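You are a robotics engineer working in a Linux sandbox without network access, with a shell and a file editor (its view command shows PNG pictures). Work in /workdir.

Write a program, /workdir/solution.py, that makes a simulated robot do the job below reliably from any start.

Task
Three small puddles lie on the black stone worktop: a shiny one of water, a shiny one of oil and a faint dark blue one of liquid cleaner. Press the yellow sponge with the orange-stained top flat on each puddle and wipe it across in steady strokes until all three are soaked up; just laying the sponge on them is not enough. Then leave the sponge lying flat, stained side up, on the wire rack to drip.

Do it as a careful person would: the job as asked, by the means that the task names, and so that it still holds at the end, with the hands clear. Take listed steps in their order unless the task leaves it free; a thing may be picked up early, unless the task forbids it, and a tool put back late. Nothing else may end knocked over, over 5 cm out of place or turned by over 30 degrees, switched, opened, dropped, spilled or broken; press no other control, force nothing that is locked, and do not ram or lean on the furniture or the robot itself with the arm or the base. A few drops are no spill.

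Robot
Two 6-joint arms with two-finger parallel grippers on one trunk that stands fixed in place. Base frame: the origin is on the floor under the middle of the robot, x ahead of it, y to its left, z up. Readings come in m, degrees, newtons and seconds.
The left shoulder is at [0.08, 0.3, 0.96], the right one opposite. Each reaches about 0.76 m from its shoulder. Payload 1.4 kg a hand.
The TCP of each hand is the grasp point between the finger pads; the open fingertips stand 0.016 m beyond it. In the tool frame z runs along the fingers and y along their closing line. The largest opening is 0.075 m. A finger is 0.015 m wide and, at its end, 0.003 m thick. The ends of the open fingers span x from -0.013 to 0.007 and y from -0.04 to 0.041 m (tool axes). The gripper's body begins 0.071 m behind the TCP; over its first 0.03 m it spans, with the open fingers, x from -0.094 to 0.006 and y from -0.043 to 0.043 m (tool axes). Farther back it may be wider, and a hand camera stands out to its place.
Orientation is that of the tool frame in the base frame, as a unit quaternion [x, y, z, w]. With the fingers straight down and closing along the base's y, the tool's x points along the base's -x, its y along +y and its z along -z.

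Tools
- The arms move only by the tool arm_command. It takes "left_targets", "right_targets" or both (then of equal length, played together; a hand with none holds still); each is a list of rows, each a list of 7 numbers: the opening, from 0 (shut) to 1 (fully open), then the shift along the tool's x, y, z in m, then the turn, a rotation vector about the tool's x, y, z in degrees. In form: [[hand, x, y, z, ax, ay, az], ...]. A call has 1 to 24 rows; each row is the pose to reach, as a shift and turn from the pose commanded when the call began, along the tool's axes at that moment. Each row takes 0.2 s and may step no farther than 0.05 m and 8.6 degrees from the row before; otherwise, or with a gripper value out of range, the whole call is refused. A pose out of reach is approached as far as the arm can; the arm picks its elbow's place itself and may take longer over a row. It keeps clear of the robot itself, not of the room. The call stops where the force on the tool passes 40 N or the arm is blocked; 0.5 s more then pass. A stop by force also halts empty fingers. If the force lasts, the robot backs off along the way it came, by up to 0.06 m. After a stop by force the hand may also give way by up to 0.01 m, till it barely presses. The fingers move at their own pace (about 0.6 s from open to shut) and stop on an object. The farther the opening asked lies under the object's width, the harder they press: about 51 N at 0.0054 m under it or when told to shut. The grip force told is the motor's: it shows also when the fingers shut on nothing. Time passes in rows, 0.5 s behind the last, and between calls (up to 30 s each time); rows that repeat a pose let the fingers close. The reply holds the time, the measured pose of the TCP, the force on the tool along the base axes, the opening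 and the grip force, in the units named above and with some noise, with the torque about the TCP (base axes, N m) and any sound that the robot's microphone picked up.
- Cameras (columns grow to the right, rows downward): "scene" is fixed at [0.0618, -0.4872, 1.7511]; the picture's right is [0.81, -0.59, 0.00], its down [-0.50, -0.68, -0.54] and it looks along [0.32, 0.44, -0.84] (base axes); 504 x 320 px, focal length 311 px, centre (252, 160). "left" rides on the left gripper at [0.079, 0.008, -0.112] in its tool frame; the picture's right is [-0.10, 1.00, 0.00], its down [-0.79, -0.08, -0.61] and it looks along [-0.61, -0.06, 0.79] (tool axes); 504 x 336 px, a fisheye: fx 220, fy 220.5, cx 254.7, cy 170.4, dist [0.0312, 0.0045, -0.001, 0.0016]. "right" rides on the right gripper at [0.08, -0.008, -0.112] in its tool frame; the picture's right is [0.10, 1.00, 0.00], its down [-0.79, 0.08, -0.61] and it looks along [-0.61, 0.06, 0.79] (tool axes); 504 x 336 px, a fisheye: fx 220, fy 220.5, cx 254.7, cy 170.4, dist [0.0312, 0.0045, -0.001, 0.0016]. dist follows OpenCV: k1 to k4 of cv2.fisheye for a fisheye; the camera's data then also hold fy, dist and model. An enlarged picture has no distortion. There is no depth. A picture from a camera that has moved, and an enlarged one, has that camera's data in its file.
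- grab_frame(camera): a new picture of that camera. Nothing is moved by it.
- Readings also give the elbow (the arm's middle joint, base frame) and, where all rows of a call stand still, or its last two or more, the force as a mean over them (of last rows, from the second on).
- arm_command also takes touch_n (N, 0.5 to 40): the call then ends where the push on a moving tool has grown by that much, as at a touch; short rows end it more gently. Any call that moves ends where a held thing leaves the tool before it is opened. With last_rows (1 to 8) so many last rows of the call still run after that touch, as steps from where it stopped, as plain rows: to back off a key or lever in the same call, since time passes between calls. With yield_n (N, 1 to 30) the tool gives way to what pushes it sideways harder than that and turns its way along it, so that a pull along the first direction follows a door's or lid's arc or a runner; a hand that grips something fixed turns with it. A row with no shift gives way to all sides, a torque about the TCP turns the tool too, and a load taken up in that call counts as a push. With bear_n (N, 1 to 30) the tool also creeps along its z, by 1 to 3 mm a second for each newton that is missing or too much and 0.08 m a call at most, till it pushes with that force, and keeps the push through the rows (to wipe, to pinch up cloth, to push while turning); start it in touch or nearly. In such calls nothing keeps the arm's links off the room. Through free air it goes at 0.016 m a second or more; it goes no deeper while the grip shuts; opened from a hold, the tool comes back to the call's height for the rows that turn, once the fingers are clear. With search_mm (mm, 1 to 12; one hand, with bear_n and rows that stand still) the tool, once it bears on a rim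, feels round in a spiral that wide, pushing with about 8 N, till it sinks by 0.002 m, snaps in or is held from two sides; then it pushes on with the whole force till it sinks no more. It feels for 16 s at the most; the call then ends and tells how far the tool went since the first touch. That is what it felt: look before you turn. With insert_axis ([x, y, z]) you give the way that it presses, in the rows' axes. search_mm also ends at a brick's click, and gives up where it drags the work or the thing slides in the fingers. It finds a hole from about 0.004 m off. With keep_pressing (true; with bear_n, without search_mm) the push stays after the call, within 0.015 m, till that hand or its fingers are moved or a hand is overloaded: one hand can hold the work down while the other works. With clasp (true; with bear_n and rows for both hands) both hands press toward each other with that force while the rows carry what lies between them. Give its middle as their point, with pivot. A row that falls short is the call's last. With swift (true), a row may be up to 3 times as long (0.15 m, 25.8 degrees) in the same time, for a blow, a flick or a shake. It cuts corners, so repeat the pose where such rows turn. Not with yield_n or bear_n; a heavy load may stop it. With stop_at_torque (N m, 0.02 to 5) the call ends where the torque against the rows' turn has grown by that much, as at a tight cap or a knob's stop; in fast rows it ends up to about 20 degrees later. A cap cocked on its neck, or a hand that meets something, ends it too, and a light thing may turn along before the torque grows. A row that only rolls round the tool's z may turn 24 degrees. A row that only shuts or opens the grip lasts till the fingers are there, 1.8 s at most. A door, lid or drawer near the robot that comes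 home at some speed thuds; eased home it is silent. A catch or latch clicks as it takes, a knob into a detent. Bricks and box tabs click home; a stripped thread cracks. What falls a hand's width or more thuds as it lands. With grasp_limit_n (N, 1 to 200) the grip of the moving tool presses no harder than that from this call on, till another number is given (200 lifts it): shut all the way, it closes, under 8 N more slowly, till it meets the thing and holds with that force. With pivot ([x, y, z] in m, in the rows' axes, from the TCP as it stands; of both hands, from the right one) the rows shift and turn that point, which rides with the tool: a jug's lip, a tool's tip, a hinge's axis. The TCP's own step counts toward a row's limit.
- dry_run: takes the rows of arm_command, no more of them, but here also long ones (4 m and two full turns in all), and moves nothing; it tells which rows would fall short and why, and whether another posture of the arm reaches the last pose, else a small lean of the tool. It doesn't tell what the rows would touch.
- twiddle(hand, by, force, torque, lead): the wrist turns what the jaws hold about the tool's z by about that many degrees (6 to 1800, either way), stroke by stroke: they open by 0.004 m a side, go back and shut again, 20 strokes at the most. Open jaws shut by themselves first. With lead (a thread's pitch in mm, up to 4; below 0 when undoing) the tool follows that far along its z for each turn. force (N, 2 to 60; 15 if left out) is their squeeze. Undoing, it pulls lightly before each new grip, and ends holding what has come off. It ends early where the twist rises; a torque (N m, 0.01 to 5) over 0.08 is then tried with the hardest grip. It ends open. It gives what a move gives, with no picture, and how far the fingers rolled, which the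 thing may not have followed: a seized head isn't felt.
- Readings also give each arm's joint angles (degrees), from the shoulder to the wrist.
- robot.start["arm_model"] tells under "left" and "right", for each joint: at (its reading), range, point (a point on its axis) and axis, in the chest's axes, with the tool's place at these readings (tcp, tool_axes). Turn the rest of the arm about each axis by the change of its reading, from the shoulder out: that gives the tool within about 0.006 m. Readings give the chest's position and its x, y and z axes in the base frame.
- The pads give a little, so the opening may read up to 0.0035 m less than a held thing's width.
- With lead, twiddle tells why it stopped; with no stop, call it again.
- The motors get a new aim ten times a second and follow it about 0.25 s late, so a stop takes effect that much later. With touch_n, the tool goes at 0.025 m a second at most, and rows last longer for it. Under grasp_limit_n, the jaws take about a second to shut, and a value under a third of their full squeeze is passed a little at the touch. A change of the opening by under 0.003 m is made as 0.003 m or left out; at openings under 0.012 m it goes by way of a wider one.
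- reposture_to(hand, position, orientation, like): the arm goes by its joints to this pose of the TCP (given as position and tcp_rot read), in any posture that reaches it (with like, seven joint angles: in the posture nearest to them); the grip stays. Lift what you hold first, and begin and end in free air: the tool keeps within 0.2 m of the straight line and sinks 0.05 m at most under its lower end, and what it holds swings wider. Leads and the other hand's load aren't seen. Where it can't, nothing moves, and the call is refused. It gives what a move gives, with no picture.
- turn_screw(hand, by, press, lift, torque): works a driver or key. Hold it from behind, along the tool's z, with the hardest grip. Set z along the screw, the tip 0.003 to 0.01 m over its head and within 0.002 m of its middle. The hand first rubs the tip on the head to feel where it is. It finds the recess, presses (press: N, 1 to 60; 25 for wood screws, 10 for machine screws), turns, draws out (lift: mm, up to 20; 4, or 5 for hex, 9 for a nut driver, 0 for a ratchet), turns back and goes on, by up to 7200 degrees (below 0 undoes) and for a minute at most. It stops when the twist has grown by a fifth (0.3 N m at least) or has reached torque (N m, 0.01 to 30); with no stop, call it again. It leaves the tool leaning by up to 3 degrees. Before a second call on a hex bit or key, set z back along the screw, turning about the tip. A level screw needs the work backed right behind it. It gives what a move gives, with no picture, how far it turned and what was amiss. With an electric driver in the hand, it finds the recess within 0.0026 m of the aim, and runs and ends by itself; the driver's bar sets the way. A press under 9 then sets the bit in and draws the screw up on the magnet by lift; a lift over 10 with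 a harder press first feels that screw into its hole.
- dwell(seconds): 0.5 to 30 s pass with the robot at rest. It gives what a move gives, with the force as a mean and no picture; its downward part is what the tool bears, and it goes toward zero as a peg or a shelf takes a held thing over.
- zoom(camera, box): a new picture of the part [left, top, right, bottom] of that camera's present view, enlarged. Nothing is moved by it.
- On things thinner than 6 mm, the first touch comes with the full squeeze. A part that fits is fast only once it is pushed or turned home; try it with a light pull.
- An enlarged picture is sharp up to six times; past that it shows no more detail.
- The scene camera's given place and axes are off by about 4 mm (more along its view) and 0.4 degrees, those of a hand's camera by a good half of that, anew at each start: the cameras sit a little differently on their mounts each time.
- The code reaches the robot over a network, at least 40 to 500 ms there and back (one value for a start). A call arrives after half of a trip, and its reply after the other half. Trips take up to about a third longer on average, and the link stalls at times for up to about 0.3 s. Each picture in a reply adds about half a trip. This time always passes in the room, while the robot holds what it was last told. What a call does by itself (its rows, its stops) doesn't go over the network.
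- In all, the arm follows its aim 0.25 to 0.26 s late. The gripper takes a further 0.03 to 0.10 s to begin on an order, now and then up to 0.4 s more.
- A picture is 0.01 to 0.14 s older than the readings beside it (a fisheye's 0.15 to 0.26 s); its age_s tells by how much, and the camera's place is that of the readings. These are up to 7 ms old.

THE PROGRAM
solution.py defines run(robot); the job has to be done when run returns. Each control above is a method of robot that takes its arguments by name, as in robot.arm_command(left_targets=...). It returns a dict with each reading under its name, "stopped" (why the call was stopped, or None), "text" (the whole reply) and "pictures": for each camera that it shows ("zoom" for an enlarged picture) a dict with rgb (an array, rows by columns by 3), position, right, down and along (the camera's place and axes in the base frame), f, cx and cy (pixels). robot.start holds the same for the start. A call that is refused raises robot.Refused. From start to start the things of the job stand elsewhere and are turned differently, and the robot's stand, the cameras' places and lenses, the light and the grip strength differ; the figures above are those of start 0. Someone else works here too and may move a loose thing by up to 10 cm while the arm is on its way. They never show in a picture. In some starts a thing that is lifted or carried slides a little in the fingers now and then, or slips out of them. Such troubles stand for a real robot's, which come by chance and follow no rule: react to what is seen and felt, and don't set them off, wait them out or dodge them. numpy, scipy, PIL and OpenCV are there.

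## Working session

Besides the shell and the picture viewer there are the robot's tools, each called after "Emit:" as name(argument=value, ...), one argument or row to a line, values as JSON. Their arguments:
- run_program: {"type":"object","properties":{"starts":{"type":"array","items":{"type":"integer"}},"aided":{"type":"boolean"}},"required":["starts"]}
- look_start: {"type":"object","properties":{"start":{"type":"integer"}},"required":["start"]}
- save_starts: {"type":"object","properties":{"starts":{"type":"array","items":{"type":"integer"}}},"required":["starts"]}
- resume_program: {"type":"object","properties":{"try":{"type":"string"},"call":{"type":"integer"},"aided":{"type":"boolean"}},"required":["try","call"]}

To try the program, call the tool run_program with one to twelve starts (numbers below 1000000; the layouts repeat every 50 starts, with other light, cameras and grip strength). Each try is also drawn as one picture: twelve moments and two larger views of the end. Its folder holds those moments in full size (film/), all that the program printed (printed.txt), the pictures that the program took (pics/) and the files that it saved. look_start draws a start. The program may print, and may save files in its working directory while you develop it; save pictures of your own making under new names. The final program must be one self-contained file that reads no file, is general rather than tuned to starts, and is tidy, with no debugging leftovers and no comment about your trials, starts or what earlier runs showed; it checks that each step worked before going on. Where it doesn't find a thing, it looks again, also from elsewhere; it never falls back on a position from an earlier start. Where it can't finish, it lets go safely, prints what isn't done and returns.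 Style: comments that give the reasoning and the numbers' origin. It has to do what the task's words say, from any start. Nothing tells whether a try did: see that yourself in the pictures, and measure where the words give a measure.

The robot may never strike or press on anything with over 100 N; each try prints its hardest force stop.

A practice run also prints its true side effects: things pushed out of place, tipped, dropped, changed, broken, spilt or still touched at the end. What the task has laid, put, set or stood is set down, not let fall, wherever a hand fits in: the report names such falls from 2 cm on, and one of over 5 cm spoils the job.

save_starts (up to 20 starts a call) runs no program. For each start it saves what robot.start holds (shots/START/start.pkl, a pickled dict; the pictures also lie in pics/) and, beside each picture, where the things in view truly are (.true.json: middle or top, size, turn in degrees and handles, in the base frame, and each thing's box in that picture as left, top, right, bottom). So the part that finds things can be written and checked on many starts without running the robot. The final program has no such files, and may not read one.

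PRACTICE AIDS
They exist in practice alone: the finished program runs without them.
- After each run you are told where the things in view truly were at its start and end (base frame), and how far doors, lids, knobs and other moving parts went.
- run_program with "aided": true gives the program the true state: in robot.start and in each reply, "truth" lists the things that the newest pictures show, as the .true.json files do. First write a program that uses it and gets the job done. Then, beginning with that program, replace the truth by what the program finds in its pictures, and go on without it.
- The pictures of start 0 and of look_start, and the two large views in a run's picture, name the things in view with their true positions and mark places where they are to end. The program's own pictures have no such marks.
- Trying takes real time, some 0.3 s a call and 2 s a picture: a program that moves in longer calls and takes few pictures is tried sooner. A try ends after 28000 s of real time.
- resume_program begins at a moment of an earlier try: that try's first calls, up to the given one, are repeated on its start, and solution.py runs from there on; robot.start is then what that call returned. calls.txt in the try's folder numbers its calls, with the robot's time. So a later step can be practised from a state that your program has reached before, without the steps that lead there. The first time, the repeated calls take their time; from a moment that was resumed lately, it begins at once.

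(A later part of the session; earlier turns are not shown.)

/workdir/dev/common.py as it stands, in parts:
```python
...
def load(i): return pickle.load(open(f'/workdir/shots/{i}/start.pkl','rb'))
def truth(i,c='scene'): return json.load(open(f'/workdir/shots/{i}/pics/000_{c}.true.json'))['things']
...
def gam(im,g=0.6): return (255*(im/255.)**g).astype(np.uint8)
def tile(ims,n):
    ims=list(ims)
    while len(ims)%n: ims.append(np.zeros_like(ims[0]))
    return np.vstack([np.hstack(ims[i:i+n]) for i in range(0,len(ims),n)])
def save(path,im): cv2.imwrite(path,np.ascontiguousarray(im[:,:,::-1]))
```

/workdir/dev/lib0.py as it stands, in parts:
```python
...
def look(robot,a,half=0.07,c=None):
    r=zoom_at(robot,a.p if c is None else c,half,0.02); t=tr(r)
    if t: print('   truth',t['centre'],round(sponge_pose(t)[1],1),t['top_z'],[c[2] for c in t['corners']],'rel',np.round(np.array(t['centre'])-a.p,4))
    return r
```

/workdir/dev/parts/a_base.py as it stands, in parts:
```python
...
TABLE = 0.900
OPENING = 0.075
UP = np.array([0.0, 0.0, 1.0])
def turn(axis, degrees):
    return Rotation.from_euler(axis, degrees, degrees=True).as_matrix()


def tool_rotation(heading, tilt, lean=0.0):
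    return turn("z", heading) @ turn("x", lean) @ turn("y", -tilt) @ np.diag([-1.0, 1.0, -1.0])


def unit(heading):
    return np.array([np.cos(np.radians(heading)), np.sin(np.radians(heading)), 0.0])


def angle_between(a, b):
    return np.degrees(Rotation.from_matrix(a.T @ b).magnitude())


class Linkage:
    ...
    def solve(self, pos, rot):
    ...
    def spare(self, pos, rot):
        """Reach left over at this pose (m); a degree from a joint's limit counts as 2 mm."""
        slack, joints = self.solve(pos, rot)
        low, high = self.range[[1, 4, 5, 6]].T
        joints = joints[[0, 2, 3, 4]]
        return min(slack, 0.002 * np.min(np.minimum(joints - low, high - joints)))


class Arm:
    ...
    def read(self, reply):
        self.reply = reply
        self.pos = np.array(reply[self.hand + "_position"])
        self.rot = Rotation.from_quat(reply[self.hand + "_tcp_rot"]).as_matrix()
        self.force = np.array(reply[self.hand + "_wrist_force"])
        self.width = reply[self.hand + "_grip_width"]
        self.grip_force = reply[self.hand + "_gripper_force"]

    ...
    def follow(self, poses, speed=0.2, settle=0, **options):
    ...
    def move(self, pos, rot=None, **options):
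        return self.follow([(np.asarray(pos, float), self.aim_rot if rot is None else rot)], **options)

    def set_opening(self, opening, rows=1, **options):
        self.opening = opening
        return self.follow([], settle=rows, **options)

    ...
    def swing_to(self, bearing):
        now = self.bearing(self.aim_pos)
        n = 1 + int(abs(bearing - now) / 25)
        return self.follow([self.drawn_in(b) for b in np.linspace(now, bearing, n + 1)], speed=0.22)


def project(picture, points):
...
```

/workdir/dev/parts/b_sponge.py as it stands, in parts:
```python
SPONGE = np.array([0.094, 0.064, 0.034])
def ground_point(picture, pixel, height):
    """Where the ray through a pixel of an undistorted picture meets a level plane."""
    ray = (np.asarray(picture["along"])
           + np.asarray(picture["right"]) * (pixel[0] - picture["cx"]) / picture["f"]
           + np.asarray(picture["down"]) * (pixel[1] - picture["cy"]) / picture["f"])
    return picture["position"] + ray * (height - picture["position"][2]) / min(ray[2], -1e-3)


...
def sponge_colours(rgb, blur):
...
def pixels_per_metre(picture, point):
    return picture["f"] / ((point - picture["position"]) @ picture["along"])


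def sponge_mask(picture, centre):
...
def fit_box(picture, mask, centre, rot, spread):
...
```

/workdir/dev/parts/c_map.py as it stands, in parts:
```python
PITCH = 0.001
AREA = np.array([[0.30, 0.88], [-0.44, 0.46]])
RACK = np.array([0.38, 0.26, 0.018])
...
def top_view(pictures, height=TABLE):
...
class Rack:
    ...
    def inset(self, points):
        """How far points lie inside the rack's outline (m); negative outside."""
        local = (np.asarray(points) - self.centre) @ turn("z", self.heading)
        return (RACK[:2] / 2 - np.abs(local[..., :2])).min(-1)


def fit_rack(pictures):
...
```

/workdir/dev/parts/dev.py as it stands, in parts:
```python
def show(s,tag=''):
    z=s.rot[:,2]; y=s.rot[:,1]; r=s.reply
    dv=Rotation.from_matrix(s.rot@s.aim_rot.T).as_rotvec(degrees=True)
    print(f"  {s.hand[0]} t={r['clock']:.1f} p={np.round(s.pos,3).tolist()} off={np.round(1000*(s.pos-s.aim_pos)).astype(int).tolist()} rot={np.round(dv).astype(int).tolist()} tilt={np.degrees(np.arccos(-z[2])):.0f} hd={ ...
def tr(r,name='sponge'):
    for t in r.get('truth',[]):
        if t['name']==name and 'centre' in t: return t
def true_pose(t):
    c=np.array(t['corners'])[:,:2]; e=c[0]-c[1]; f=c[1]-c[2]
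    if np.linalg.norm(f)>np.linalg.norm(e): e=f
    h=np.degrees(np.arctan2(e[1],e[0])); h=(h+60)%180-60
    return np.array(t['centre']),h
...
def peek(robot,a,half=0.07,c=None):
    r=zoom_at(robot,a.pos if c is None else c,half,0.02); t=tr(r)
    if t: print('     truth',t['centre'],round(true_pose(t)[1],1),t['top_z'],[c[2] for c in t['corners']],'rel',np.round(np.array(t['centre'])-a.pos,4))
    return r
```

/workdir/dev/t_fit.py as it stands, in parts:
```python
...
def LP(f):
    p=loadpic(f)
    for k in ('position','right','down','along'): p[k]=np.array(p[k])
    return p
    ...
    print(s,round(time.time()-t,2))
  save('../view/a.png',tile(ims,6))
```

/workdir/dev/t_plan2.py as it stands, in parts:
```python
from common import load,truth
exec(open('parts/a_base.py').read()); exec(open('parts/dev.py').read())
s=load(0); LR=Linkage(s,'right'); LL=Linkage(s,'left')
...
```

```bash
cd /workdir/dev; cat > parts/e_job.py <<'E'


FINGERTIP = np.array([-0.003, 0.0, 0.016])
GRIP_WIDTH = 0.036
GRIP_HEIGHT = 0.009
GRIP_BACK = 0.005
ENTRY = 0.075
SPARE = 0.004


class GiveUp(Exception):
    pass


def corners(centre, half):
    return np.asarray(centre) + np.asarray(half) * [[x, y, z] for x in (-1, 1) for y in (-1, 1) for z in (-1, 1)]


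def heading_of(rot):
    return np.degrees(np.arctan2(-rot[0, 1], rot[1, 1]))


def nearest_heading(heading, to):
    return (heading - to + 90) % 180 - 90 + to


class Job:
    def __init__(self, robot):
        self.robot = robot
        self.left, self.right = Arm(robot, "left"), Arm(robot, "right")
        self.scene = robot.start["pictures"]["scene"]
        self.offset = np.zeros(3)
        self.rack = None

    def frame(self, camera):
        return self.robot.grab_frame(camera=camera)["pictures"][camera]

    def zoom(self, camera, whole, points):
        pixels = project(whole, points)
        size = whole["rgb"].shape[1::-1]
        low, high = np.clip(pixels.min(0), 0, size).astype(int), np.clip(pixels.max(0), 0, size).astype(int)
        if min(high - low) < 12:
            return []
        return [self.robot.zoom(camera=camera, box=[*low.tolist(), *high.tolist()])["pictures"]["zoom"]]

    def scene_zoom(self, centre, half):
        return self.zoom("scene", self.scene, corners(centre, half))

    def stand_back(self, arm):
        if arm.pos[2] < TABLE + 0.07:
            arm.move([*arm.aim_pos[:2], TABLE + 0.08], speed=0.12)
        arm.swing_to(70 * arm.outward)

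    def survey(self):
        half = np.ptp(AREA, axis=1) / [4, 6]
        return [picture for i in (1, 3) for j in (1, 3, 5)
                for picture in self.scene_zoom([*AREA[:, 0] + half * [i, j], TABLE], [*half, 0])]

    def floor_under(self, point):
        return TABLE + (RACK[2] if self.rack.inset(point) > 0 else 0)

    def find_sponge(self):
        picture = self.frame("scene")
        chroma, yellow = sponge_colours(picture["rgb"], 0.6)
        labels, count = ndimage.label(ndimage.binary_opening((chroma > 0.4 * picture["rgb"][..., 0]) & (chroma > 0) & ~yellow, np.ones((3, 3))))
        patches = []
        for label in range(1, count + 1):
            rows, cols = np.nonzero(labels == label)
            place = ground_point(picture, (cols.mean() + 0.5, rows.mean() + 0.5), TABLE + SPONGE[2])
            area = len(rows) / pixels_per_metre(picture, place) ** 2
            if np.all((place[:2] > AREA[:, 0]) & (place[:2] < AREA[:, 1])) and 0.0006 < area < 0.012:
                patches.append((abs(np.log(area / 0.0045)), tuple(place)))
        for _, place in sorted(patches)[:3]:
            centre = np.array([*place[:2], self.floor_under(place) + SPONGE[2] / 2])
            for close in self.scene_zoom(centre, [0.075, 0.075, 0.02]):
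                mask = sponge_mask(close, centre)
                if mask is None:
                    continue
                found, rot, share = max((fit_box(close, mask, centre, turn("z", heading), [0.02, 0.02, 0.001, 0.2, 0.2, 40])
                                         for heading in (0, 60, 120)), key=lambda fit: fit[2])
                log("scene fit", found, heading_of(rot), share)  # DEV
                if share > 0.6:
                    return found, heading_of(rot)
        return None

    def hand_fit(self, arm, centre, heading):
        for close in self.zoom(arm.hand, self.frame(arm.hand), corners(centre, [0.07, 0.07, 0.02])):
            mask = sponge_mask(close, centre)
            if mask is not None:
                found, rot, share = fit_box(close, mask, centre, turn("z", heading), [0.02, 0.02, 0.01, 4, 4, 8])
                log("hand fit", found - centre, Rotation.from_matrix(turn("z", heading).T @ rot).as_rotvec(degrees=True), share)  # DEV
                if share > 0.6 and np.linalg.norm(found - centre) < 0.03 and angle_between(rot, turn("z", heading)) < 12:
                    return found, rot
        return None

    def drag(self, arm, centre, heading, goal, goal_heading):
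        bearing = arm.bearing(centre)
        twist = np.clip(nearest_heading(goal_heading, heading) - heading, -50, 50)

        def path(tilt, start):
            tips = [centre + (goal - centre) * k + (SPONGE[2] / 2 - 0.008) * UP - 0.005 * unit(bearing + twist * k) for k in np.linspace(0, 1, 7)]
            rots = [tool_rotation(start + twist * k, tilt) for k in np.linspace(0, 1, 7)]
            return [(tip - rot @ FINGERTIP, rot) for tip, rot in zip(tips, rots)]

        for tilt in range(20, 57, 2):
            poses = path(tilt, bearing - twist / 3)
            if all(arm.linkage.spare(pos + lift * UP, rot) > SPARE for pos, rot in poses for lift in (0, 0.03)):
                break
        else:
            raise GiveUp("the sponge lies out of reach")
        pos, rot = poses[0]
        arm.opening = 0.45
        arm.swing_to(bearing)
        arm.move(pos + 0.07 * UP - 0.06 * unit(bearing), rot, settle=1)
        seen = self.hand_fit(arm, centre, heading)
        if seen is None:
            return
        shift = (seen[0] - centre) * UP
        arm.move(pos + shift + 0.03 * UP)
        arm.follow([(pos + shift, rot) for pos, rot in poses], speed=0.04, settle=1)
        arm.move(arm.aim_pos + 0.045 * UP, speed=0.08)

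    def grasp(self, arm, centre, heading, tilt):
        level = turn("z", heading)
        tool = tool_rotation(0, tilt)
        grip = np.array([-GRIP_BACK, 0, GRIP_HEIGHT])
        before = grip - [ENTRY, 0, 0]
        arm.opening = 1.0
        arm.swing_to(arm.bearing(centre + level @ before))
        found = centre
        for height in (0.06, 0.02):
            arm.move(found + level @ before + height * UP, level @ tool, settle=1)
            seen = self.hand_fit(arm, found, heading)
            if seen is None:
                return False
            found, level = seen
        arm.steer(found + level @ before, level @ tool)
        arm.steer(found + level @ (before + grip) / 2)
        arm.steer(found + level @ grip)
        log("entered", level.T @ (arm.pos - found) - grip, truth_now(self.robot))  # DEV
        arm.set_opening(GRIP_WIDTH / OPENING, 3)
        self.offset = (found - centre) * [1, 1, 0]
        self.held_at = arm.rot.T @ (found - arm.pos)
        self.held_rot = turn("z", -heading) @ arm.aim_rot
        self.held_height = arm.pos[2] - self.floor_under(centre)
        log("gripped", arm.width, arm.grip_force, truth_now(self.robot))  # DEV
        return arm.grip_force > 3
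E
python - <<'E'
s=open('parts/a_base.py').read()
s=s.replace('''    def set_opening(self''','''    def steer(self, pos, rot=None):
        self.move(self.aim_pos + pos - self.pos, rot, speed=0.06, settle=1)
        if np.linalg.norm(pos - self.pos) > 0.002:
            self.move(self.aim_pos + np.clip(pos - self.pos, -0.008, 0.008), speed=0.06, settle=1)

    def set_opening(self''')
open('parts/a_base.py','w').write(s)
s=open('parts/dev.py').read()
s=s.replace('    print(f"  {s.hand[0]} t=','    log(f"  {s.hand[0]} t=').replace("if t: print('     truth'","if t: log('     truth'")
s+='''
def log(*a):
    with open('log.txt','a') as f: print(*[np.round(x,4).tolist() if isinstance(x,(np.ndarray,float,np.floating)) else x for x in a],file=f)
def truth_now(robot):
    if 'truth' not in robot.start: return ''
    t=tr(robot.grab_frame(camera='scene'))
    return (t['centre'],round(true_pose(t)[1],1),t['top_z']) if t else None
'''
open('parts/dev.py','w').write(s)
E
cat > e8.py <<'E'
def run(robot):
    j=Job(robot); r=j.right
    j.stand_back(j.left); j.stand_back(r)
    pics=j.survey(); j.rack,s=fit_rack(pics); log('rack',j.rack.centre,j.rack.heading,s)
    T=robot.grab_frame(camera='scene')['truth']; rk=[t for t in T if t['name']=='drying rack' and 'top' in t][0]; off=np.r_[np.array(rk['top'][:2])-[0.6,0.16],0]; log(rk)
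    r.opening=1.0; r.swing_to(10); r.move([0.40,-0.24,1.10],tool_rotation(15,24),settle=1); j.frame('right'); j.stand_back(r)
    tilt=42
    for k in range(4):
        c,h=j.find_sponge(); h=nearest_heading(h,r.bearing(c)); log('sponge',c,h,truth_now(robot))
        R=tool_rotation(h,tilt); g=c-GRIP_BACK*unit(h)+GRIP_HEIGHT*UP
        clear=max(j.rack.inset(c+turn('z',h)@[x,y,0]) for x in (0,-0.06,-0.2) for y in (-0.045,0.045))
        if r.linkage.spare(g+0.02*UP,R)>SPARE and clear<-0.008:
            if j.grasp(r,c,h,tilt): break
        else: j.drag(r,c,h,np.array([0.55,-0.035,c[2]])+off,15)
        j.stand_back(r)
    V=lambda:j.scene_zoom(np.array([0.52,-0.085,0.9])+off,[0.15,0.15,0])
    R=j.held_rot; z=TABLE+j.held_height
    def at(x,y,dz=0): return np.array([x,y,z+dz])+off+j.offset*0-(R@j.held_at)*[1,1,0]
    def up():
        r.aim_pos[2]=r.pos[2]-0.012; r.move(r.aim_pos+0.03*UP,speed=0.08,settle=0)
    def aside():
        r.move(at(0.44,-0.33,0.02),R,speed=0.15,settle=1); V()
    r.move(r.aim_pos+0.022*UP,speed=0.06); aside()
    o=dict(bear_n=3,insert_axis=(R.T@-UP).tolist())
    def lane(x0,x1,y):
        r.move(at(x0,y,0.018),R,speed=0.15); 
        r.move(at(x0,y,-0.005),speed=0.05); zz=r.aim_pos[2]
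        r.follow([],settle=4,**o); log(r.reply['text'][:0])
        r.move(at(x1,y,-0.005),speed=0.04,**o); 
        if y==-0.175: log(r.reply['text'])
        r.move(r.aim_pos+0.035*UP,speed=0.08,settle=1); r.aim_pos[2]=r.pos[2]+0.004
    for y in (-0.175,-0.148,-0.121): lane(0.60,0.52,y)
    aside()
    for y in (-0.18,-0.152,-0.124): lane(0.465,0.39,y)
    for y in (-0.05,-0.028,-0.007): lane(0.465,0.39,y)
    aside()
E
cat > build.sh <<'E'
cd /workdir/dev; cat parts/a_base.py parts/dev.py parts/b_sponge.py parts/c_map.py parts/d_puddle.py parts/e_job.py $1 > ../solution.py; python -c "import ast;ast.parse(open('../solution.py').read())"
E
sh build.sh e8.py
```

```text
(no output)
```

Emit:
run_program(
  starts=[34,46],
  aided=true,
)

```text
start 34: the program ran to its end; ended at 114 s after 83 calls; force stops 0; side effects: sponge is still touched; picture: runs/012_start34/film.png
truly, at the start (base frame, m): sponge middle [0.598, -0.03, 0.917]; drying rack top [0.6, 0.16, 0.918], turned 0.0 degrees; drying rack middle [0.6, 0.16, 0.909], turned 0.0 degrees
truly, at the end (base frame, m): sponge middle [0.438, -0.328, 0.934]; drying rack top [0.6, 0.16, 0.918], turned 0.0 degrees; cup of orange wash middle [0.729, -0.332, 0.917], turned -90.0 degrees; empty portion cup middle [0.71, -0.205, 0.917], turned -90.0 degrees; top left island unit drawer middle [0.567, -0.04, 0.769], slid to 0.0 (shut 0.0, open 0.475); empty portion cup middle [0.795, -0.22, 0.917], turned -90.0 degrees; middle island unit drawer middle [0.567, -0.65, 0.768], slid to 0.0 (shut 0.0, open 0.475); cup with dried pink paint middle [0.82, -0.384, 0.917], turned -90.0 degrees; cup of rose wash middle [0.85, -0.316, 0.917], turned -90.0 degrees; plastic pipette middle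 [0.881, -0.432, 0.906], turned -91.0 degrees
truly, parts that move: top left island unit drawer slides from 0 (shut) to 475 (open) mm: 0 at the start, 0 to 0 on the way, 0 at the end; second left island unit drawer slides from 0 (shut) to 475 (open) mm: 0 at the start, 0 to 0 on the way, 0 at the end; third left island unit drawer slides from 0 (shut) to 475 (open) mm: 0 at the start, 0 to 0 on the way, 0 at the end; middle island unit drawer slides from 0 (shut) to 475 (open) mm: 0 at the start, 0 to 0 on the way, 0 at the end

start 46: the program crashed; ended at 92 s after 62 calls; force stops 0; side effects: none; picture: runs/012_start46/film.png
truly, at the start (base frame, m): sponge middle [0.651, 0.012, 0.917]; drying rack top [0.65, 0.21, 0.918], turned 0.0 degrees; drying rack middle [0.65, 0.21, 0.909], turned 0.0 degrees; top left island unit drawer middle [0.617, 0.01, 0.769], slid to 0.0 (shut 0.0, open 0.475); middle island unit drawer middle [0.617, -0.6, 0.768], slid to 0.0 (shut 0.0, open 0.475)
truly, at the end (base frame, m): sponge middle [0.615, 0.008, 0.917]; drying rack top [0.65, 0.21, 0.918], turned 0.0 degrees
truly, parts that move: top left island unit drawer slides from 0 (shut) to 475 (open) mm: 0 at the start, 0 to 0 on the way, 0 at the end; middle island unit drawer slides from 0 (shut) to 475 (open) mm: 0 at the start, 0 to 0 on the way, 0 at the end; second left island unit drawer slides from 0 (shut) to 475 (open) mm: 0 at the start, 0 to 0 on the way, 0 at the end
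Traceback (most recent call last):
  File "solution.py", line 535, in run
    R=j.held_rot; z=TABLE+j.held_height
      ^^^^^^^^^^
AttributeError: 'Job' object has no attribute 'held_rot'
```

```bash
cd /workdir/runs; cut -c1-170 012_start34/log.txt | sed -n '5,62p'; echo; grep -v '^  [rl] ' 012_start46/log.txt | cut -c1-200; cat ../dev/sheet.py
```

```text
  r t=10.6 p=[0.334, -0.252, 1.039] off=[-2, -1, -1] rot=[0, 0, 0] tilt=12 hd=10 F=[-3.7, -1.1, -3.9] w=0.0751 gf=0.0
  r t=12.0 p=[0.4, -0.241, 1.098] off=[-1, -1, -2] rot=[0, 0, 0] tilt=24 hd=15 F=[-4.5, -0.3, -3.0] w=0.0751 gf=0.1
  r t=15.7 p=[0.156, -0.561, 1.04] off=[1, 2, 0] rot=[0, 0, 0] tilt=12 hd=-70 F=[0.8, 0.2, 0.6] w=0.0751 gf=0.0
scene fit [0.5982, -0.0328, 0.9175] 0.4705 0.9833
sponge [0.5982, -0.0328, 0.9175] 0.4705 ([0.598, -0.03, 0.917], np.float64(0.0), 0.932)
  r t=20.2 p=[0.301, -0.16, 1.039] off=[-1, -1, -1] rot=[0, 0, 0] tilt=12 hd=30 F=[-1.7, -0.7, -1.7] w=0.0751 gf=0.1
  r t=22.4 p=[0.516, -0.037, 0.989] off=[-2, -4, 3] rot=[0, 0, 0] tilt=42 hd=1 F=[-4.7, -4.5, -2.9] w=0.0751 gf=0.1
hand fit [-0.0034, 0.0053, 0.0053] [-0.584, 0.414, 0.6097] 0.9833
  r t=23.7 p=[0.515, -0.029, 0.96] off=[0, 0, 8] rot=[0, 0, 0] tilt=42 hd=1 F=[1.8, 1.0, 2.1] w=0.0751 gf=0.1
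hand fit [-0.0, 0.0005, -0.0004] [-0.6375, 0.4575, 0.6362] 0.9833
  r t=25.4 p=[0.516, -0.027, 0.932] off=[1, 1, 8] rot=[1, 0, 0] tilt=42 hd=1 F=[-0.4, -1.2, 1.5] w=0.0751 gf=0.0
  r t=26.9 p=[0.55, -0.027, 0.928] off=[-1, 2, 4] rot=[0, -1, 0] tilt=42 hd=1 F=[-5.8, -2.9, -1.5] w=0.0751 gf=0.0
  r t=27.9 p=[0.553, -0.028, 0.932] off=[0, 2, 4] rot=[0, -1, 0] tilt=42 hd=1 F=[-5.5, -3.4, -1.0] w=0.0751 gf=0.1
  r t=29.5 p=[0.588, -0.027, 0.933] off=[-2, 2, 6] rot=[0, -1, 0] tilt=42 hd=1 F=[-6.9, -4.8, -2.6] w=0.0751 gf=0.0
  r t=30.5 p=[0.59, -0.028, 0.931] off=[-1, 1, 6] rot=[0, -1, 0] tilt=42 hd=1 F=[-13.6, -7.3, -2.7] w=0.0751 gf=0.1
entered [0.0004, -0.0008, -0.0006] ([0.598, -0.03, 0.917], np.float64(0.0), 0.932)
  r t=32.0 p=[0.592, -0.027, 0.933] off=[0, 2, 7] rot=[1, -1, 0] tilt=43 hd=1 F=[-0.4, 0.5, 1.1] w=0.0373 gf=8.0
gripped 0.0373 8.0 ([0.599, -0.027, 0.917], np.float64(0.0), 0.934)
  r t=33.1 p=[0.59, -0.028, 0.952] off=[-1, 1, 5] rot=[0, -1, 0] tilt=42 hd=1 F=[-8.5, -5.2, -3.2] w=0.037 gf=6.6
  r t=36.3 p=[0.441, -0.329, 0.954] off=[4, 1, 2] rot=[0, 0, 0] tilt=42 hd=1 F=[3.1, 0.5, 0.3] w=0.037 gf=6.4
  r t=38.6 p=[0.595, -0.174, 0.955] off=[-2, 1, 5] rot=[0, -1, 0] tilt=42 hd=1 F=[-9.0, -3.2, -1.8] w=0.037 gf=6.4
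  r t=39.8 p=[0.596, -0.174, 0.937] off=[-1, 0, 9] rot=[0, -1, 0] tilt=42 hd=1 F=[-0.4, -0.3, 1.0] w=0.037 gf=6.3
  r t=41.1 p=[0.599, -0.174, 0.933] off=[1, 1, 5] rot=[0, -1, 0] tilt=43 hd=1 F=[1.5, -0.1, 3.5] w=0.0373 gf=6.5

  r t=43.7 p=[0.546, -0.172, 0.929] off=[29, 3, 1] rot=[2, -8, -1] tilt=50 hd=0 F=[6.6, 1.3, 3.6] w=0.0373 gf=7.4
clock: 43.7
left_position: [0.1556, 0.5622, 1.0385]
left_tcp_rot: [-0.569, 0.816, 0.06, 0.085]
left_wrist_force: [-0.3, -0.6, -0.8]
left_moment: [0.02, 0.02, 0.05]
left_grip_width: 0.0751
left_gripper_force: 0.1
left_joint angles: [-69.9, 1.5, 0.0, 88.8, 77.7, 90.1, -0.1]
left_elbow: [0.069, 0.325, 1.2241]
right_position: [0.5462, -0.1721, 0.9286]
right_tcp_rot: [0.004, 0.908, 0.009, 0.42]
right_wrist_force: [6.6, 1.3, 3.6]
right_moment: [-0.06, 0.04, 0.07]
right_grip_width: 0.0373
right_gripper_force: 7.4
right_joint angles: [17.9, 21.2, 0.0, 102.7, 7.7, 102.8, 12.6]
right_elbow: [0.17, -0.2651, 1.206]
right joints allow a turn about the tool's z of: [100.0, -130.0]
chest position: [-0.0001, -0.0001, 0.96]
chest axes: [[1.0, 0.0, 0.0], [0.0, 1.0, 0.0], [0.0, 0.0, 1.0]]
  r t=45.1 p=[0.525, -0.177, 0.933] off=[7, -2, -30] rot=[0, -2, 0] tilt=44 hd=0 F=[1.5, 0.3, -0.8] w=0.0373 gf=6.9
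  r t=46.3 p=[0.597, -0.15, 0.948] off=[-1, -2, -2] rot=[0, -1, 0] tilt=42 hd=1 F=[-8.9, -3.7, -2.9] w=0.037 gf=6.7
  r t=47.5 p=[0.6, -0.148, 0.933] off=[3, -1, 6] rot=[0, -1, 0] tilt=43 hd=1 F=[3.0, 0.3, 3.3] w=0.0373 gf=7.1
  r t=48.9 p=[0.601, -0.148, 0.931] off=[4, 0, 4] rot=[0, -2, 0] tilt=43 hd=1 F=[1.3, 0.4, 4.1] w=0.0373 gf=6.9

  r t=51.5 p=[0.546, -0.143, 0.929] off=[29, 5, 2] rot=[2, -8, -1] tilt=49 hd=-0 F=[6.6, 0.6, 3.9] w=0.0373 gf=6.9
  r t=52.9 p=[0.525, -0.146, 0.933] off=[7, 1, -29] rot=[0, -2, 0] tilt=44 hd=0 F=[0.8, -2.1, -1.4] w=0.0373 gf=7.0
  r t=54.0 p=[0.595, -0.12, 0.947] off=[-2, 1, -4] rot=[0, -1, 0] tilt=42 hd=1 F=[-11.1, -3.4, -2.9] w=0.037 gf=5.8
  r t=55.2 p=[0.599, -0.117, 0.934] off=[1, 4, 6] rot=[0, -1, 0] tilt=43 hd=1 F=[1.9, 0.9, 3.1] w=0.0373 gf=6.4
  r t=56.6 p=[0.6, -0.117, 0.931] off=[3, 4, 3] rot=[1, -2, 0] tilt=43 hd=1 F=[1.0, 1.3, 4.1] w=0.0373 gf=7.3

  r t=59.2 p=[0.545, -0.114, 0.929] off=[28, 6, 1] rot=[2, -8, -1] tilt=49 hd=-0 F=[6.6, 1.2, 3.9] w=0.0373 gf=7.7
  r t=60.6 p=[0.523, -0.119, 0.933] off=[6, 2, -29] rot=[0, -2, 0] tilt=43 hd=0 F=[0.2, 0.2, -1.5] w=0.0373 gf=6.7

rack [0.6416, 0.2041, 0.918] 1.142300009727478 0.5259
{'name': 'drying rack', 'top': [0.65, 0.21, 0.918], 'size': [0.36, 0.24], 'yaw': 0.0}
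scene fit [0.6463, 0.0125, 0.9167] 9.3278 0.9917
sponge [0.6463, 0.0125, 0.9167] 9.3278 ([0.651, 0.012, 0.917], np.float64(8.9), 0.932)
hand fit [0.0089, -0.0096, -0.0122] [-1.435, 3.6934, -0.7974] 0.9917
scene fit [0.6452, 0.0137, 0.9168] 10.4991 1.0
sponge [0.6452, 0.0137, 0.9168] 10.4991 ([0.65, 0.013, 0.917], np.float64(10.3), 0.932)
hand fit [0.0094, -0.0097, -0.012] [-1.4511, 3.7609, -0.8612] 0.9833
scene fit [0.6446, 0.0149, 0.9167] 11.9733 1.0
sponge [0.6446, 0.0149, 0.9167] 11.9733 ([0.649, 0.014, 0.917], np.float64(11.6), 0.932)
hand fit [0.009, -0.0095, -0.0121] [-1.4413, 3.8088, -0.8585] 0.9833
scene fit [0.6105, 0.0074, 0.9166] 14.4736 1.0
sponge [0.6105, 0.0074, 0.9166] 14.4736 ([0.615, 0.007, 0.917], np.float64(14.2), 0.932)
hand fit [0.0077, -0.0116, -0.0095] [-1.3215, 3.9197, -0.7502] 0.9917
import sys,glob,cv2,numpy as np,os
# sheet.py RUN [cols] [scale] [pattern...]
d=sorted(glob.glob(f'/workdir/runs/{sys.argv[1]}*'))[0]
n=int(sys.argv[2]) if len(sys.argv)>2 else 4
sc=float(sys.argv[3]) if len(sys.argv)>3 else 0.75
pats=sys.argv[4:] or ['*']
fs=sorted({f for p in pats for f in glob.glob(f'{d}/pics/{p}.png') if not os.path.basename(f).startswith('000')})
ims=[]
for f in fs:
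    im=cv2.imread(f); s=min(504/im.shape[1],336/im.shape[0]); im=cv2.resize(im,None,fx=s,fy=s,interpolation=cv2.INTER_AREA)
    o=np.zeros((336,504,3),np.uint8); o[:im.shape[0],:im.shape[1]]=im
    o=cv2.resize(o,None,fx=sc,fy=sc,interpolation=cv2.INTER_AREA)
    cv2.putText(o,os.path.basename(f)[:-4],(3,14),0,0.5,(0,255,255),1); ims.append(o)
while len(ims)%n: ims.append(np.zeros_like(ims[0]))
cv2.imwrite('/workdir/view/a.png',np.vstack([np.hstack(ims[i:i+n]) for i in range(0,len(ims),n)]))
```

```bash
cd /workdir/runs; cut -c1-170 012_start46/log.txt | sed -n '8,21p;38,58p'; cd ../dev; python sheet.py 012_start34 3 1.0 '*zoom' ; ls ../runs/012_start34/pics/*zoom.png
```

```text
  r t=15.4 p=[0.4, -0.241, 1.099] off=[0, -1, -1] rot=[0, 0, 0] tilt=24 hd=15 F=[-4.0, -0.5, -3.7] w=0.0749 gf=0.1
  r t=19.2 p=[0.156, -0.562, 1.039] off=[0, 1, -1] rot=[0, 0, 0] tilt=12 hd=-70 F=[-1.2, 3.4, -2.9] w=0.0749 gf=0.0
scene fit [0.6463, 0.0125, 0.9167] 9.3278 0.9917
sponge [0.6463, 0.0125, 0.9167] 9.3278 ([0.651, 0.012, 0.917], np.float64(8.9), 0.932)
  r t=24.1 p=[0.305, -0.169, 1.041] off=[-2, -1, 1] rot=[0, 0, 0] tilt=12 hd=28 F=[0.2, -1.2, 0.3] w=0.0335 gf=0.1
  r t=26.7 p=[0.572, -0.026, 1.006] off=[-4, -2, 3] rot=[0, 0, 0] tilt=50 hd=26 F=[-6.7, -2.2, -2.1] w=0.0335 gf=0.1
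hand fit [0.0089, -0.0096, -0.0122] [-1.435, 3.6934, -0.7974] 0.9917
  r t=28.0 p=[0.624, 0.003, 0.953] off=[-6, -1, 1] rot=[0, 1, 0] tilt=49 hd=26 F=[-7.6, -3.2, -1.7] w=0.0335 gf=0.1
  r t=30.8 p=[0.598, 0.003, 0.937] off=[15, -1, 15] rot=[1, -4, -1] tilt=54 hd=31 F=[7.4, 2.3, 2.0] w=0.0335 gf=0.3
  r t=32.0 p=[0.586, 0.0, 0.952] off=[2, -5, -15] rot=[-1, 1, -1] tilt=49 hd=31 F=[-1.1, -1.4, -3.7] w=0.0335 gf=0.2
  r t=32.8 p=[0.587, 0.001, 0.967] off=[3, -4, -13] rot=[-1, 1, 0] tilt=49 hd=31 F=[-1.0, -1.4, -3.1] w=0.0335 gf=0.1
  r t=38.0 p=[0.156, -0.564, 1.041] off=[0, -1, 1] rot=[0, 0, 0] tilt=12 hd=-70 F=[-1.2, 5.4, -3.3] w=0.0335 gf=0.0
scene fit [0.6452, 0.0137, 0.9168] 10.4991 1.0
sponge [0.6452, 0.0137, 0.9168] 10.4991 ([0.65, 0.013, 0.917], np.float64(10.3), 0.932)
  r t=69.4 p=[0.585, 0.002, 0.966] off=[1, -3, -14] rot=[-1, 1, 0] tilt=49 hd=30 F=[-4.0, -2.9, -4.9] w=0.0335 gf=0.0
  r t=74.6 p=[0.156, -0.559, 1.04] off=[0, 4, 0] rot=[0, 0, 0] tilt=12 hd=-70 F=[-1.2, 4.3, -3.0] w=0.0335 gf=0.0
scene fit [0.6105, 0.0074, 0.9166] 14.4736 1.0
sponge [0.6105, 0.0074, 0.9166] 14.4736 ([0.615, 0.007, 0.917], np.float64(14.2), 0.932)
  r t=79.2 p=[0.303, -0.165, 1.04] off=[-2, -1, 0] rot=[0, 0, 0] tilt=12 hd=30 F=[-0.1, -0.1, -0.1] w=0.0335 gf=0.0
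  r t=81.5 p=[0.54, -0.031, 1.007] off=[-2, -1, 2] rot=[0, 1, 0] tilt=41 hd=29 F=[-6.8, -3.2, -3.0] w=0.0335 gf=0.0
hand fit [0.0077, -0.0116, -0.0095] [-1.3215, 3.9197, -0.7502] 0.9917
  r t=82.8 p=[0.594, -0.0, 0.954] off=[-1, 1, -2] rot=[0, 1, 0] tilt=41 hd=29 F=[-6.1, -2.7, -3.4] w=0.0335 gf=0.0
  r t=85.6 p=[0.594, 0.006, 0.937] off=[9, 0, 11] rot=[1, -2, 0] tilt=44 hd=29 F=[4.3, 1.6, 2.5] w=0.0335 gf=0.5
  r t=86.8 p=[0.587, 0.003, 0.975] off=[2, -3, 4] rot=[0, 0, 0] tilt=42 hd=29 F=[-2.8, -1.6, -0.1] w=0.0335 gf=0.0
  r t=92.0 p=[0.154, -0.56, 1.039] off=[-2, 4, -1] rot=[0, 0, 0] tilt=12 hd=-70 F=[0.7, 2.1, -3.5] w=0.0335 gf=0.1
../runs/012_start34/pics/004_zoom.png
../runs/012_start34/pics/005_zoom.png
../runs/012_start34/pics/006_zoom.png
../runs/012_start34/pics/007_zoom.png
../runs/012_start34/pics/008_zoom.png
../runs/012_start34/pics/009_zoom.png
../runs/012_start34/pics/017_zoom.png
../runs/012_start34/pics/023_zoom.png
../runs/012_start34/pics/026_zoom.png
../runs/012_start34/pics/038_zoom.png
../runs/012_start34/pics/060_zoom.png
../runs/012_start34/pics/101_zoom.png
```

```bash
cd /workdir/dev; cat > look.py <<'E'
# look.py RUN x0 x1 y0 y1 res cols pic-groups...   ortho views
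from t_fit import *
import sys
from common import ortho,gam
exec(open('parts/c_map.py').read())
d=sorted(glob.glob(f'../runs/{sys.argv[1]}*'))[0]
a=list(map(float,sys.argv[2:7])); AREA=np.array(a[:4]).reshape(2,2); PITCH=a[4]
ims=[]
for g in sys.argv[8:]:
    im,ok=top_view([LP(glob.glob(f'{d}/pics/{int(k):03d}_*.png')[0]) for k in g.split(',')])
    v=np.ascontiguousarray(gam(np.clip(im*1.6,0,255),0.8)[::-1,::-1]); cv2.putText(v,g,(3,14),0,0.5,(255,255,0),1); ims.append(v)
save('../view/a.png',tile(ims,int(sys.argv[7])))
E
python look.py 012_start34 0.34 0.68 -0.24 0.06 0.0006 3 38 60 101
```

```text
(no output)
```

View /workdir/view/a.png

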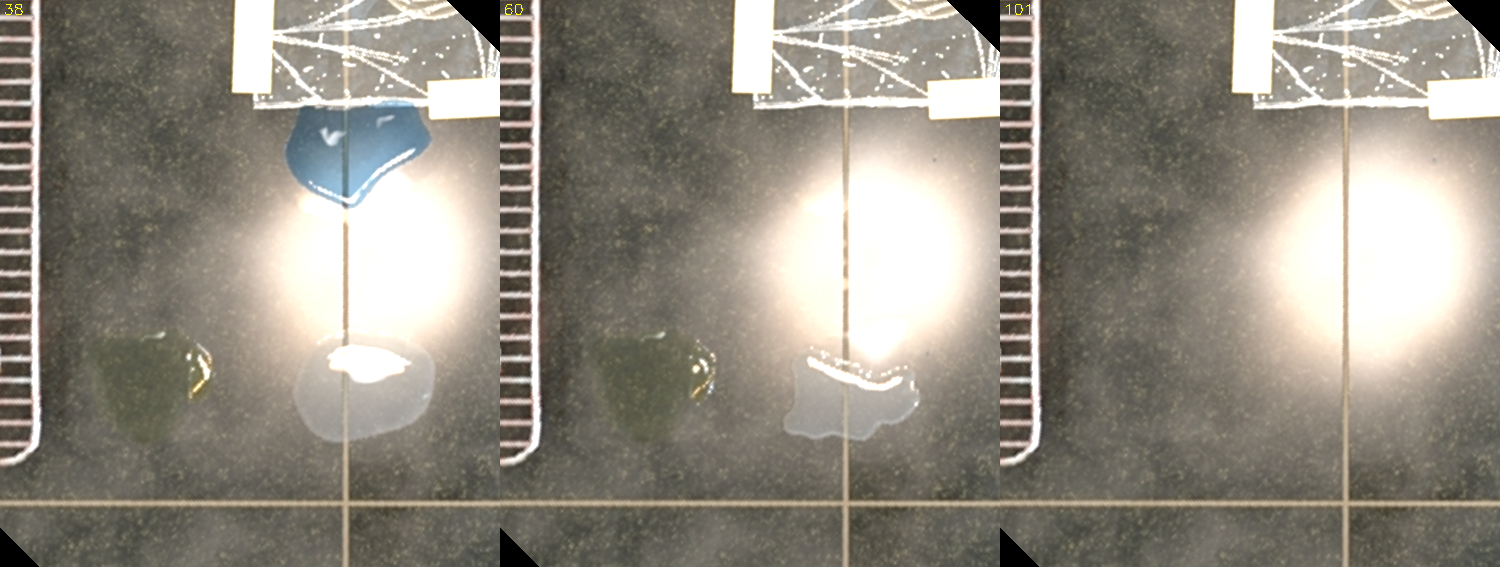

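```bash
cd /workdir/runs/012_start46; ls film; cat calls.txt | sed -n '15,32p' | cut -c1-150
```

```text
00_0s.png
01_11s.png
02_19s.png
03_32s.png
04_38s.png
05_45s.png
06_56s.png
07_57s.png
08_69s.png
09_75s.png
10_87s.png
11_92s.png
15 19.2 s arm_command
16 19.2 s grab_frame
17 19.4 s zoom
18 19.7 s grab_frame
19 24.1 s arm_command
20 26.7 s arm_command
21 26.8 s grab_frame
22 26.9 s zoom
23 28.0 s arm_command
24 30.8 s arm_command
25 32.0 s arm_command
26 32.8 s arm_command
27 38.0 s arm_command
28 38.1 s grab_frame
29 38.2 s zoom
30 38.5 s grab_frame
31 42.6 s arm_command
32 45.0 s arm_command
```

```bash
cd /workdir/dev; cat > e9.py <<'E'
def run(robot):
    j=Job(robot); r=j.right
    j.scene=j.frame('scene')
    c,h=true_pose(tr(robot.grab_frame(camera='scene')))
    b=r.bearing(c); R=tool_rotation(26,50); r.opening=0.45; r.swing_to(b)
    V=lambda:(j.scene_zoom(c-[0.02,0,0],[0.07,0.05,0.03]),log(truth_now(robot)))
    tip=c+[-0.009,0,0.009-0.012]
    p=tip-R@FINGERTIP
    r.move(p+0.07*UP-0.06*unit(b),R); r.move(p+0.03*UP); r.move(p,speed=0.04); V()
    for k in range(3):
        r.move(r.aim_pos-[0.015,0,0],speed=0.04); V()
    r.move(r.aim_pos+0.045*UP,speed=0.08); V()
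E
sh build.sh e9.py
```

```text
(no output)
```

Emit:
resume_program(
  try="012_start46",
  call=18,
  aided=true,
)

```text
start 46: the program ran to its end; ended at 35 s after 20 calls; force stops 0; side effects: none; picture: runs/013_start46/film.png
truly, at the start (base frame, m): sponge middle [0.651, 0.012, 0.917]; drying rack top [0.65, 0.21, 0.918], turned 0.0 degrees; drying rack middle [0.65, 0.21, 0.909], turned 0.0 degrees; top left island unit drawer middle [0.617, 0.01, 0.769], slid to 0.0 (shut 0.0, open 0.475); middle island unit drawer middle [0.617, -0.6, 0.768], slid to 0.0 (shut 0.0, open 0.475)
truly, at the end (base frame, m): sponge middle [0.617, 0.008, 0.917]; drying rack top [0.65, 0.21, 0.918], turned 0.0 degrees; top left island unit drawer middle [0.617, 0.01, 0.769], slid to 0.0 (shut 0.0, open 0.475); drying rack middle [0.65, 0.21, 0.909], turned 0.0 degrees; empty portion cup middle [0.76, -0.155, 0.917], turned -90.0 degrees; empty portion cup middle [0.845, -0.17, 0.917], turned -90.0 degrees; second left island unit drawer middle [0.617, 0.01, 0.628], slid to 0.0 (shut 0.0, open 0.475); cup of orange wash middle [0.779, -0.282, 0.917], turned -90.0 degrees; cup of rose wash middle [0.9, -0.266, 0.917], turned -90.0 degrees; cup with dried pink paint middle [0.87, -0.334, 0.917], turned -90.0 degrees
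truly, parts that move: top left island unit drawer slides from 0 (shut) to 475 (open) mm: 0 at the start, 0 to 0 on the way, 0 at the end; middle island unit drawer slides from 0 (shut) to 475 (open) mm: 0 at the start, 0 to 0 on the way, 0 at the end; second left island unit drawer slides from 0 (shut) to 475 (open) mm: 0 at the start, 0 to 0 on the way, 0 at the end
```

```bash
cd /workdir/dev; cut -c1-170 ../runs/013_start46/log.txt; python sheet.py 013_start46 3 0.9 '*zoom'
```

```text
  r t=24.1 p=[0.306, -0.171, 1.042] off=[-1, -2, 2] rot=[0, 0, 0] tilt=12 hd=28 F=[-3.4, -1.2, -2.0] w=0.0335 gf=0.1
  r t=26.7 p=[0.574, -0.027, 0.997] off=[-3, -5, 5] rot=[0, 0, 0] tilt=50 hd=26 F=[1.3, 1.3, 0.9] w=0.0335 gf=0.0
  r t=27.7 p=[0.625, 0.003, 0.954] off=[-4, -3, 2] rot=[0, 0, 0] tilt=49 hd=26 F=[-10.0, -5.3, -2.9] w=0.0335 gf=0.1
  r t=29.1 p=[0.631, 0.006, 0.938] off=[2, 0, 16] rot=[1, -1, 0] tilt=52 hd=26 F=[-6.4, -3.4, 0.8] w=0.0335 gf=0.0
([0.653, 0.013, 0.917], np.float64(8.3), 0.933)
  r t=30.4 p=[0.626, 0.007, 0.937] off=[12, 1, 15] rot=[1, -3, 0] tilt=53 hd=26 F=[7.5, 5.2, 3.1] w=0.0335 gf=0.0
([0.652, 0.013, 0.917], np.float64(8.8), 0.934)
  r t=31.6 p=[0.613, 0.005, 0.937] off=[14, -1, 15] rot=[1, -3, 0] tilt=53 hd=26 F=[10.0, 4.9, 2.7] w=0.0335 gf=0.0
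([0.64, 0.011, 0.919], np.float64(8.7), 0.94)
  r t=32.9 p=[0.598, 0.005, 0.937] off=[14, -1, 15] rot=[1, -3, 0] tilt=53 hd=26 F=[7.1, 3.3, 1.5] w=0.0335 gf=0.0
([0.625, 0.011, 0.919], np.float64(8.7), 0.939)
  r t=34.4 p=[0.586, 0.0, 0.953] off=[2, -6, -14] rot=[-1, 1, 0] tilt=49 hd=26 F=[-5.3, -3.3, -4.6] w=0.0335 gf=0.1
([0.617, 0.008, 0.917], np.float64(8.9), 0.932)
```

View /workdir/view/a.png

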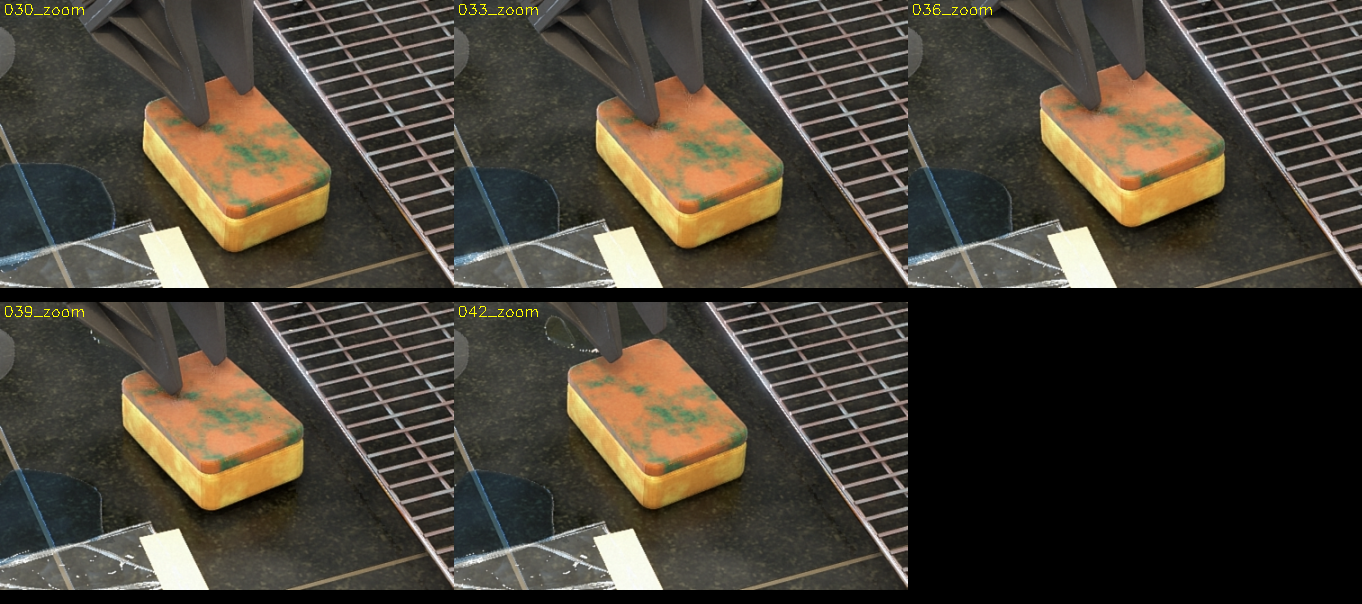

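```bash
cd /workdir/dev
cat > t_occ.py <<'E'
from common import load,truth
exec(open('parts/a_base.py').read()); exec(open('parts/dev.py').read())
def segdist(a,b,c,d):
    t=np.linspace(0,1,60)[:,None]; u=np.linspace(0,1,200)[:,None]
    return np.linalg.norm((a+(b-a)*t)[:,None]-(c+(d-c)*u)[None],axis=-1).min()
for i in range(50):
    s=load(i); L=Linkage(s,'right'); cam=np.array(s['pictures']['scene']['position'])
    rk=[x for x in truth(i) if 'rack' in x['name']][0]; off=np.r_[np.array(rk['top'][:2])-[0.6,0.16],0]
    out=[]
    for (x,y,h) in ((0.44,-0.33,0),(0.42,-0.40,-15)):
        p=np.array([x,y,0.95])+off; R=tool_rotation(h,42); sl,j=L.solve(p,R); w=p+R@L.wrist_in_tool
        o=(w-L.base)*[1,1,0]; o/=np.linalg.norm(o); sh=L.base*[1,1,0]+o*L.shoulder_out+L.shoulder_z*UP
        el=sh+L.upper*(np.sin(np.radians(j[0]))*o+np.cos(np.radians(j[0]))*UP)
        body=p+R@[-0.08,0,-0.1]
        pts=[np.array([a,b,0.9])+off for a,b in ((0.40,-0.21),(0.5,-0.21),(0.64,-0.21),(0.40,-0.1),(0.4,0.02))]
        out.append(round(min(segdist(a,b,cam,q) for a,b in ((sh,el),(el,w+[0,0,0.05]),(w,p),(body,p)) for q in pts),3))
    if min(out)<0.08: print(i,np.round(cam,2),np.round(off[:2],2),out)
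E
python t_occ.py
```

```text
0 [ 0.06 -0.49  1.75] [-0.01  0.01] [np.float64(0.023), np.float64(0.059)]
4 [ 0.23 -0.67  1.52] [ 0.05 -0.05] [np.float64(0.004), np.float64(0.012)]
5 [ 0.82 -0.53  1.68] [ 0.05 -0.05] [np.float64(0.077), np.float64(0.145)]
6 [ 0.28 -0.7   1.71] [-0.    0.02] [np.float64(0.005), np.float64(0.021)]
7 [ 0.66 -0.71  1.69] [ 0.   -0.05] [np.float64(0.032), np.float64(0.094)]
18 [-0.03 -0.55  1.64] [0. 0.] [np.float64(0.008), np.float64(0.007)]
20 [-0.12 -0.77  1.92] [0. 0.] [np.float64(0.013), np.float64(0.003)]
22 [ 0.9  -0.73  1.57] [0. 0.] [np.float64(0.057), np.float64(0.12)]
23 [ 0.04 -0.52  1.72] [0. 0.] [np.float64(0.007), np.float64(0.041)]
25 [ 0.12 -0.76  2.07] [0. 0.] [np.float64(0.004), np.float64(0.04)]
26 [ 0.16 -0.58  1.75] [0. 0.] [np.float64(0.003), np.float64(0.044)]
29 [ 0.05 -0.82  1.81] [ 0.05 -0.05] [np.float64(0.008), np.float64(0.013)]
30 [ 0.14 -0.59  1.73] [0. 0.] [np.float64(0.005), np.float64(0.035)]
32 [-0.05 -0.68  2.04] [0. 0.] [np.float64(0.004), np.float64(0.038)]
39 [ 0.82 -0.78  1.55] [0. 0.] [np.float64(0.041), np.float64(0.1)]
42 [ 0.17 -0.38  1.74] [ 0.05 -0.05] [np.float64(0.066), np.float64(0.105)]
43 [ 0.06 -0.59  1.69] [0. 0.] [np.float64(0.003), np.float64(0.018)]
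48 [ 0.2  -0.62  1.56] [0.05 0.05] [np.float64(0.001), np.float64(0.015)]
49 [ 0.88 -0.64  1.69] [ 0.   -0.05] [np.float64(0.072), np.float64(0.139)]
```

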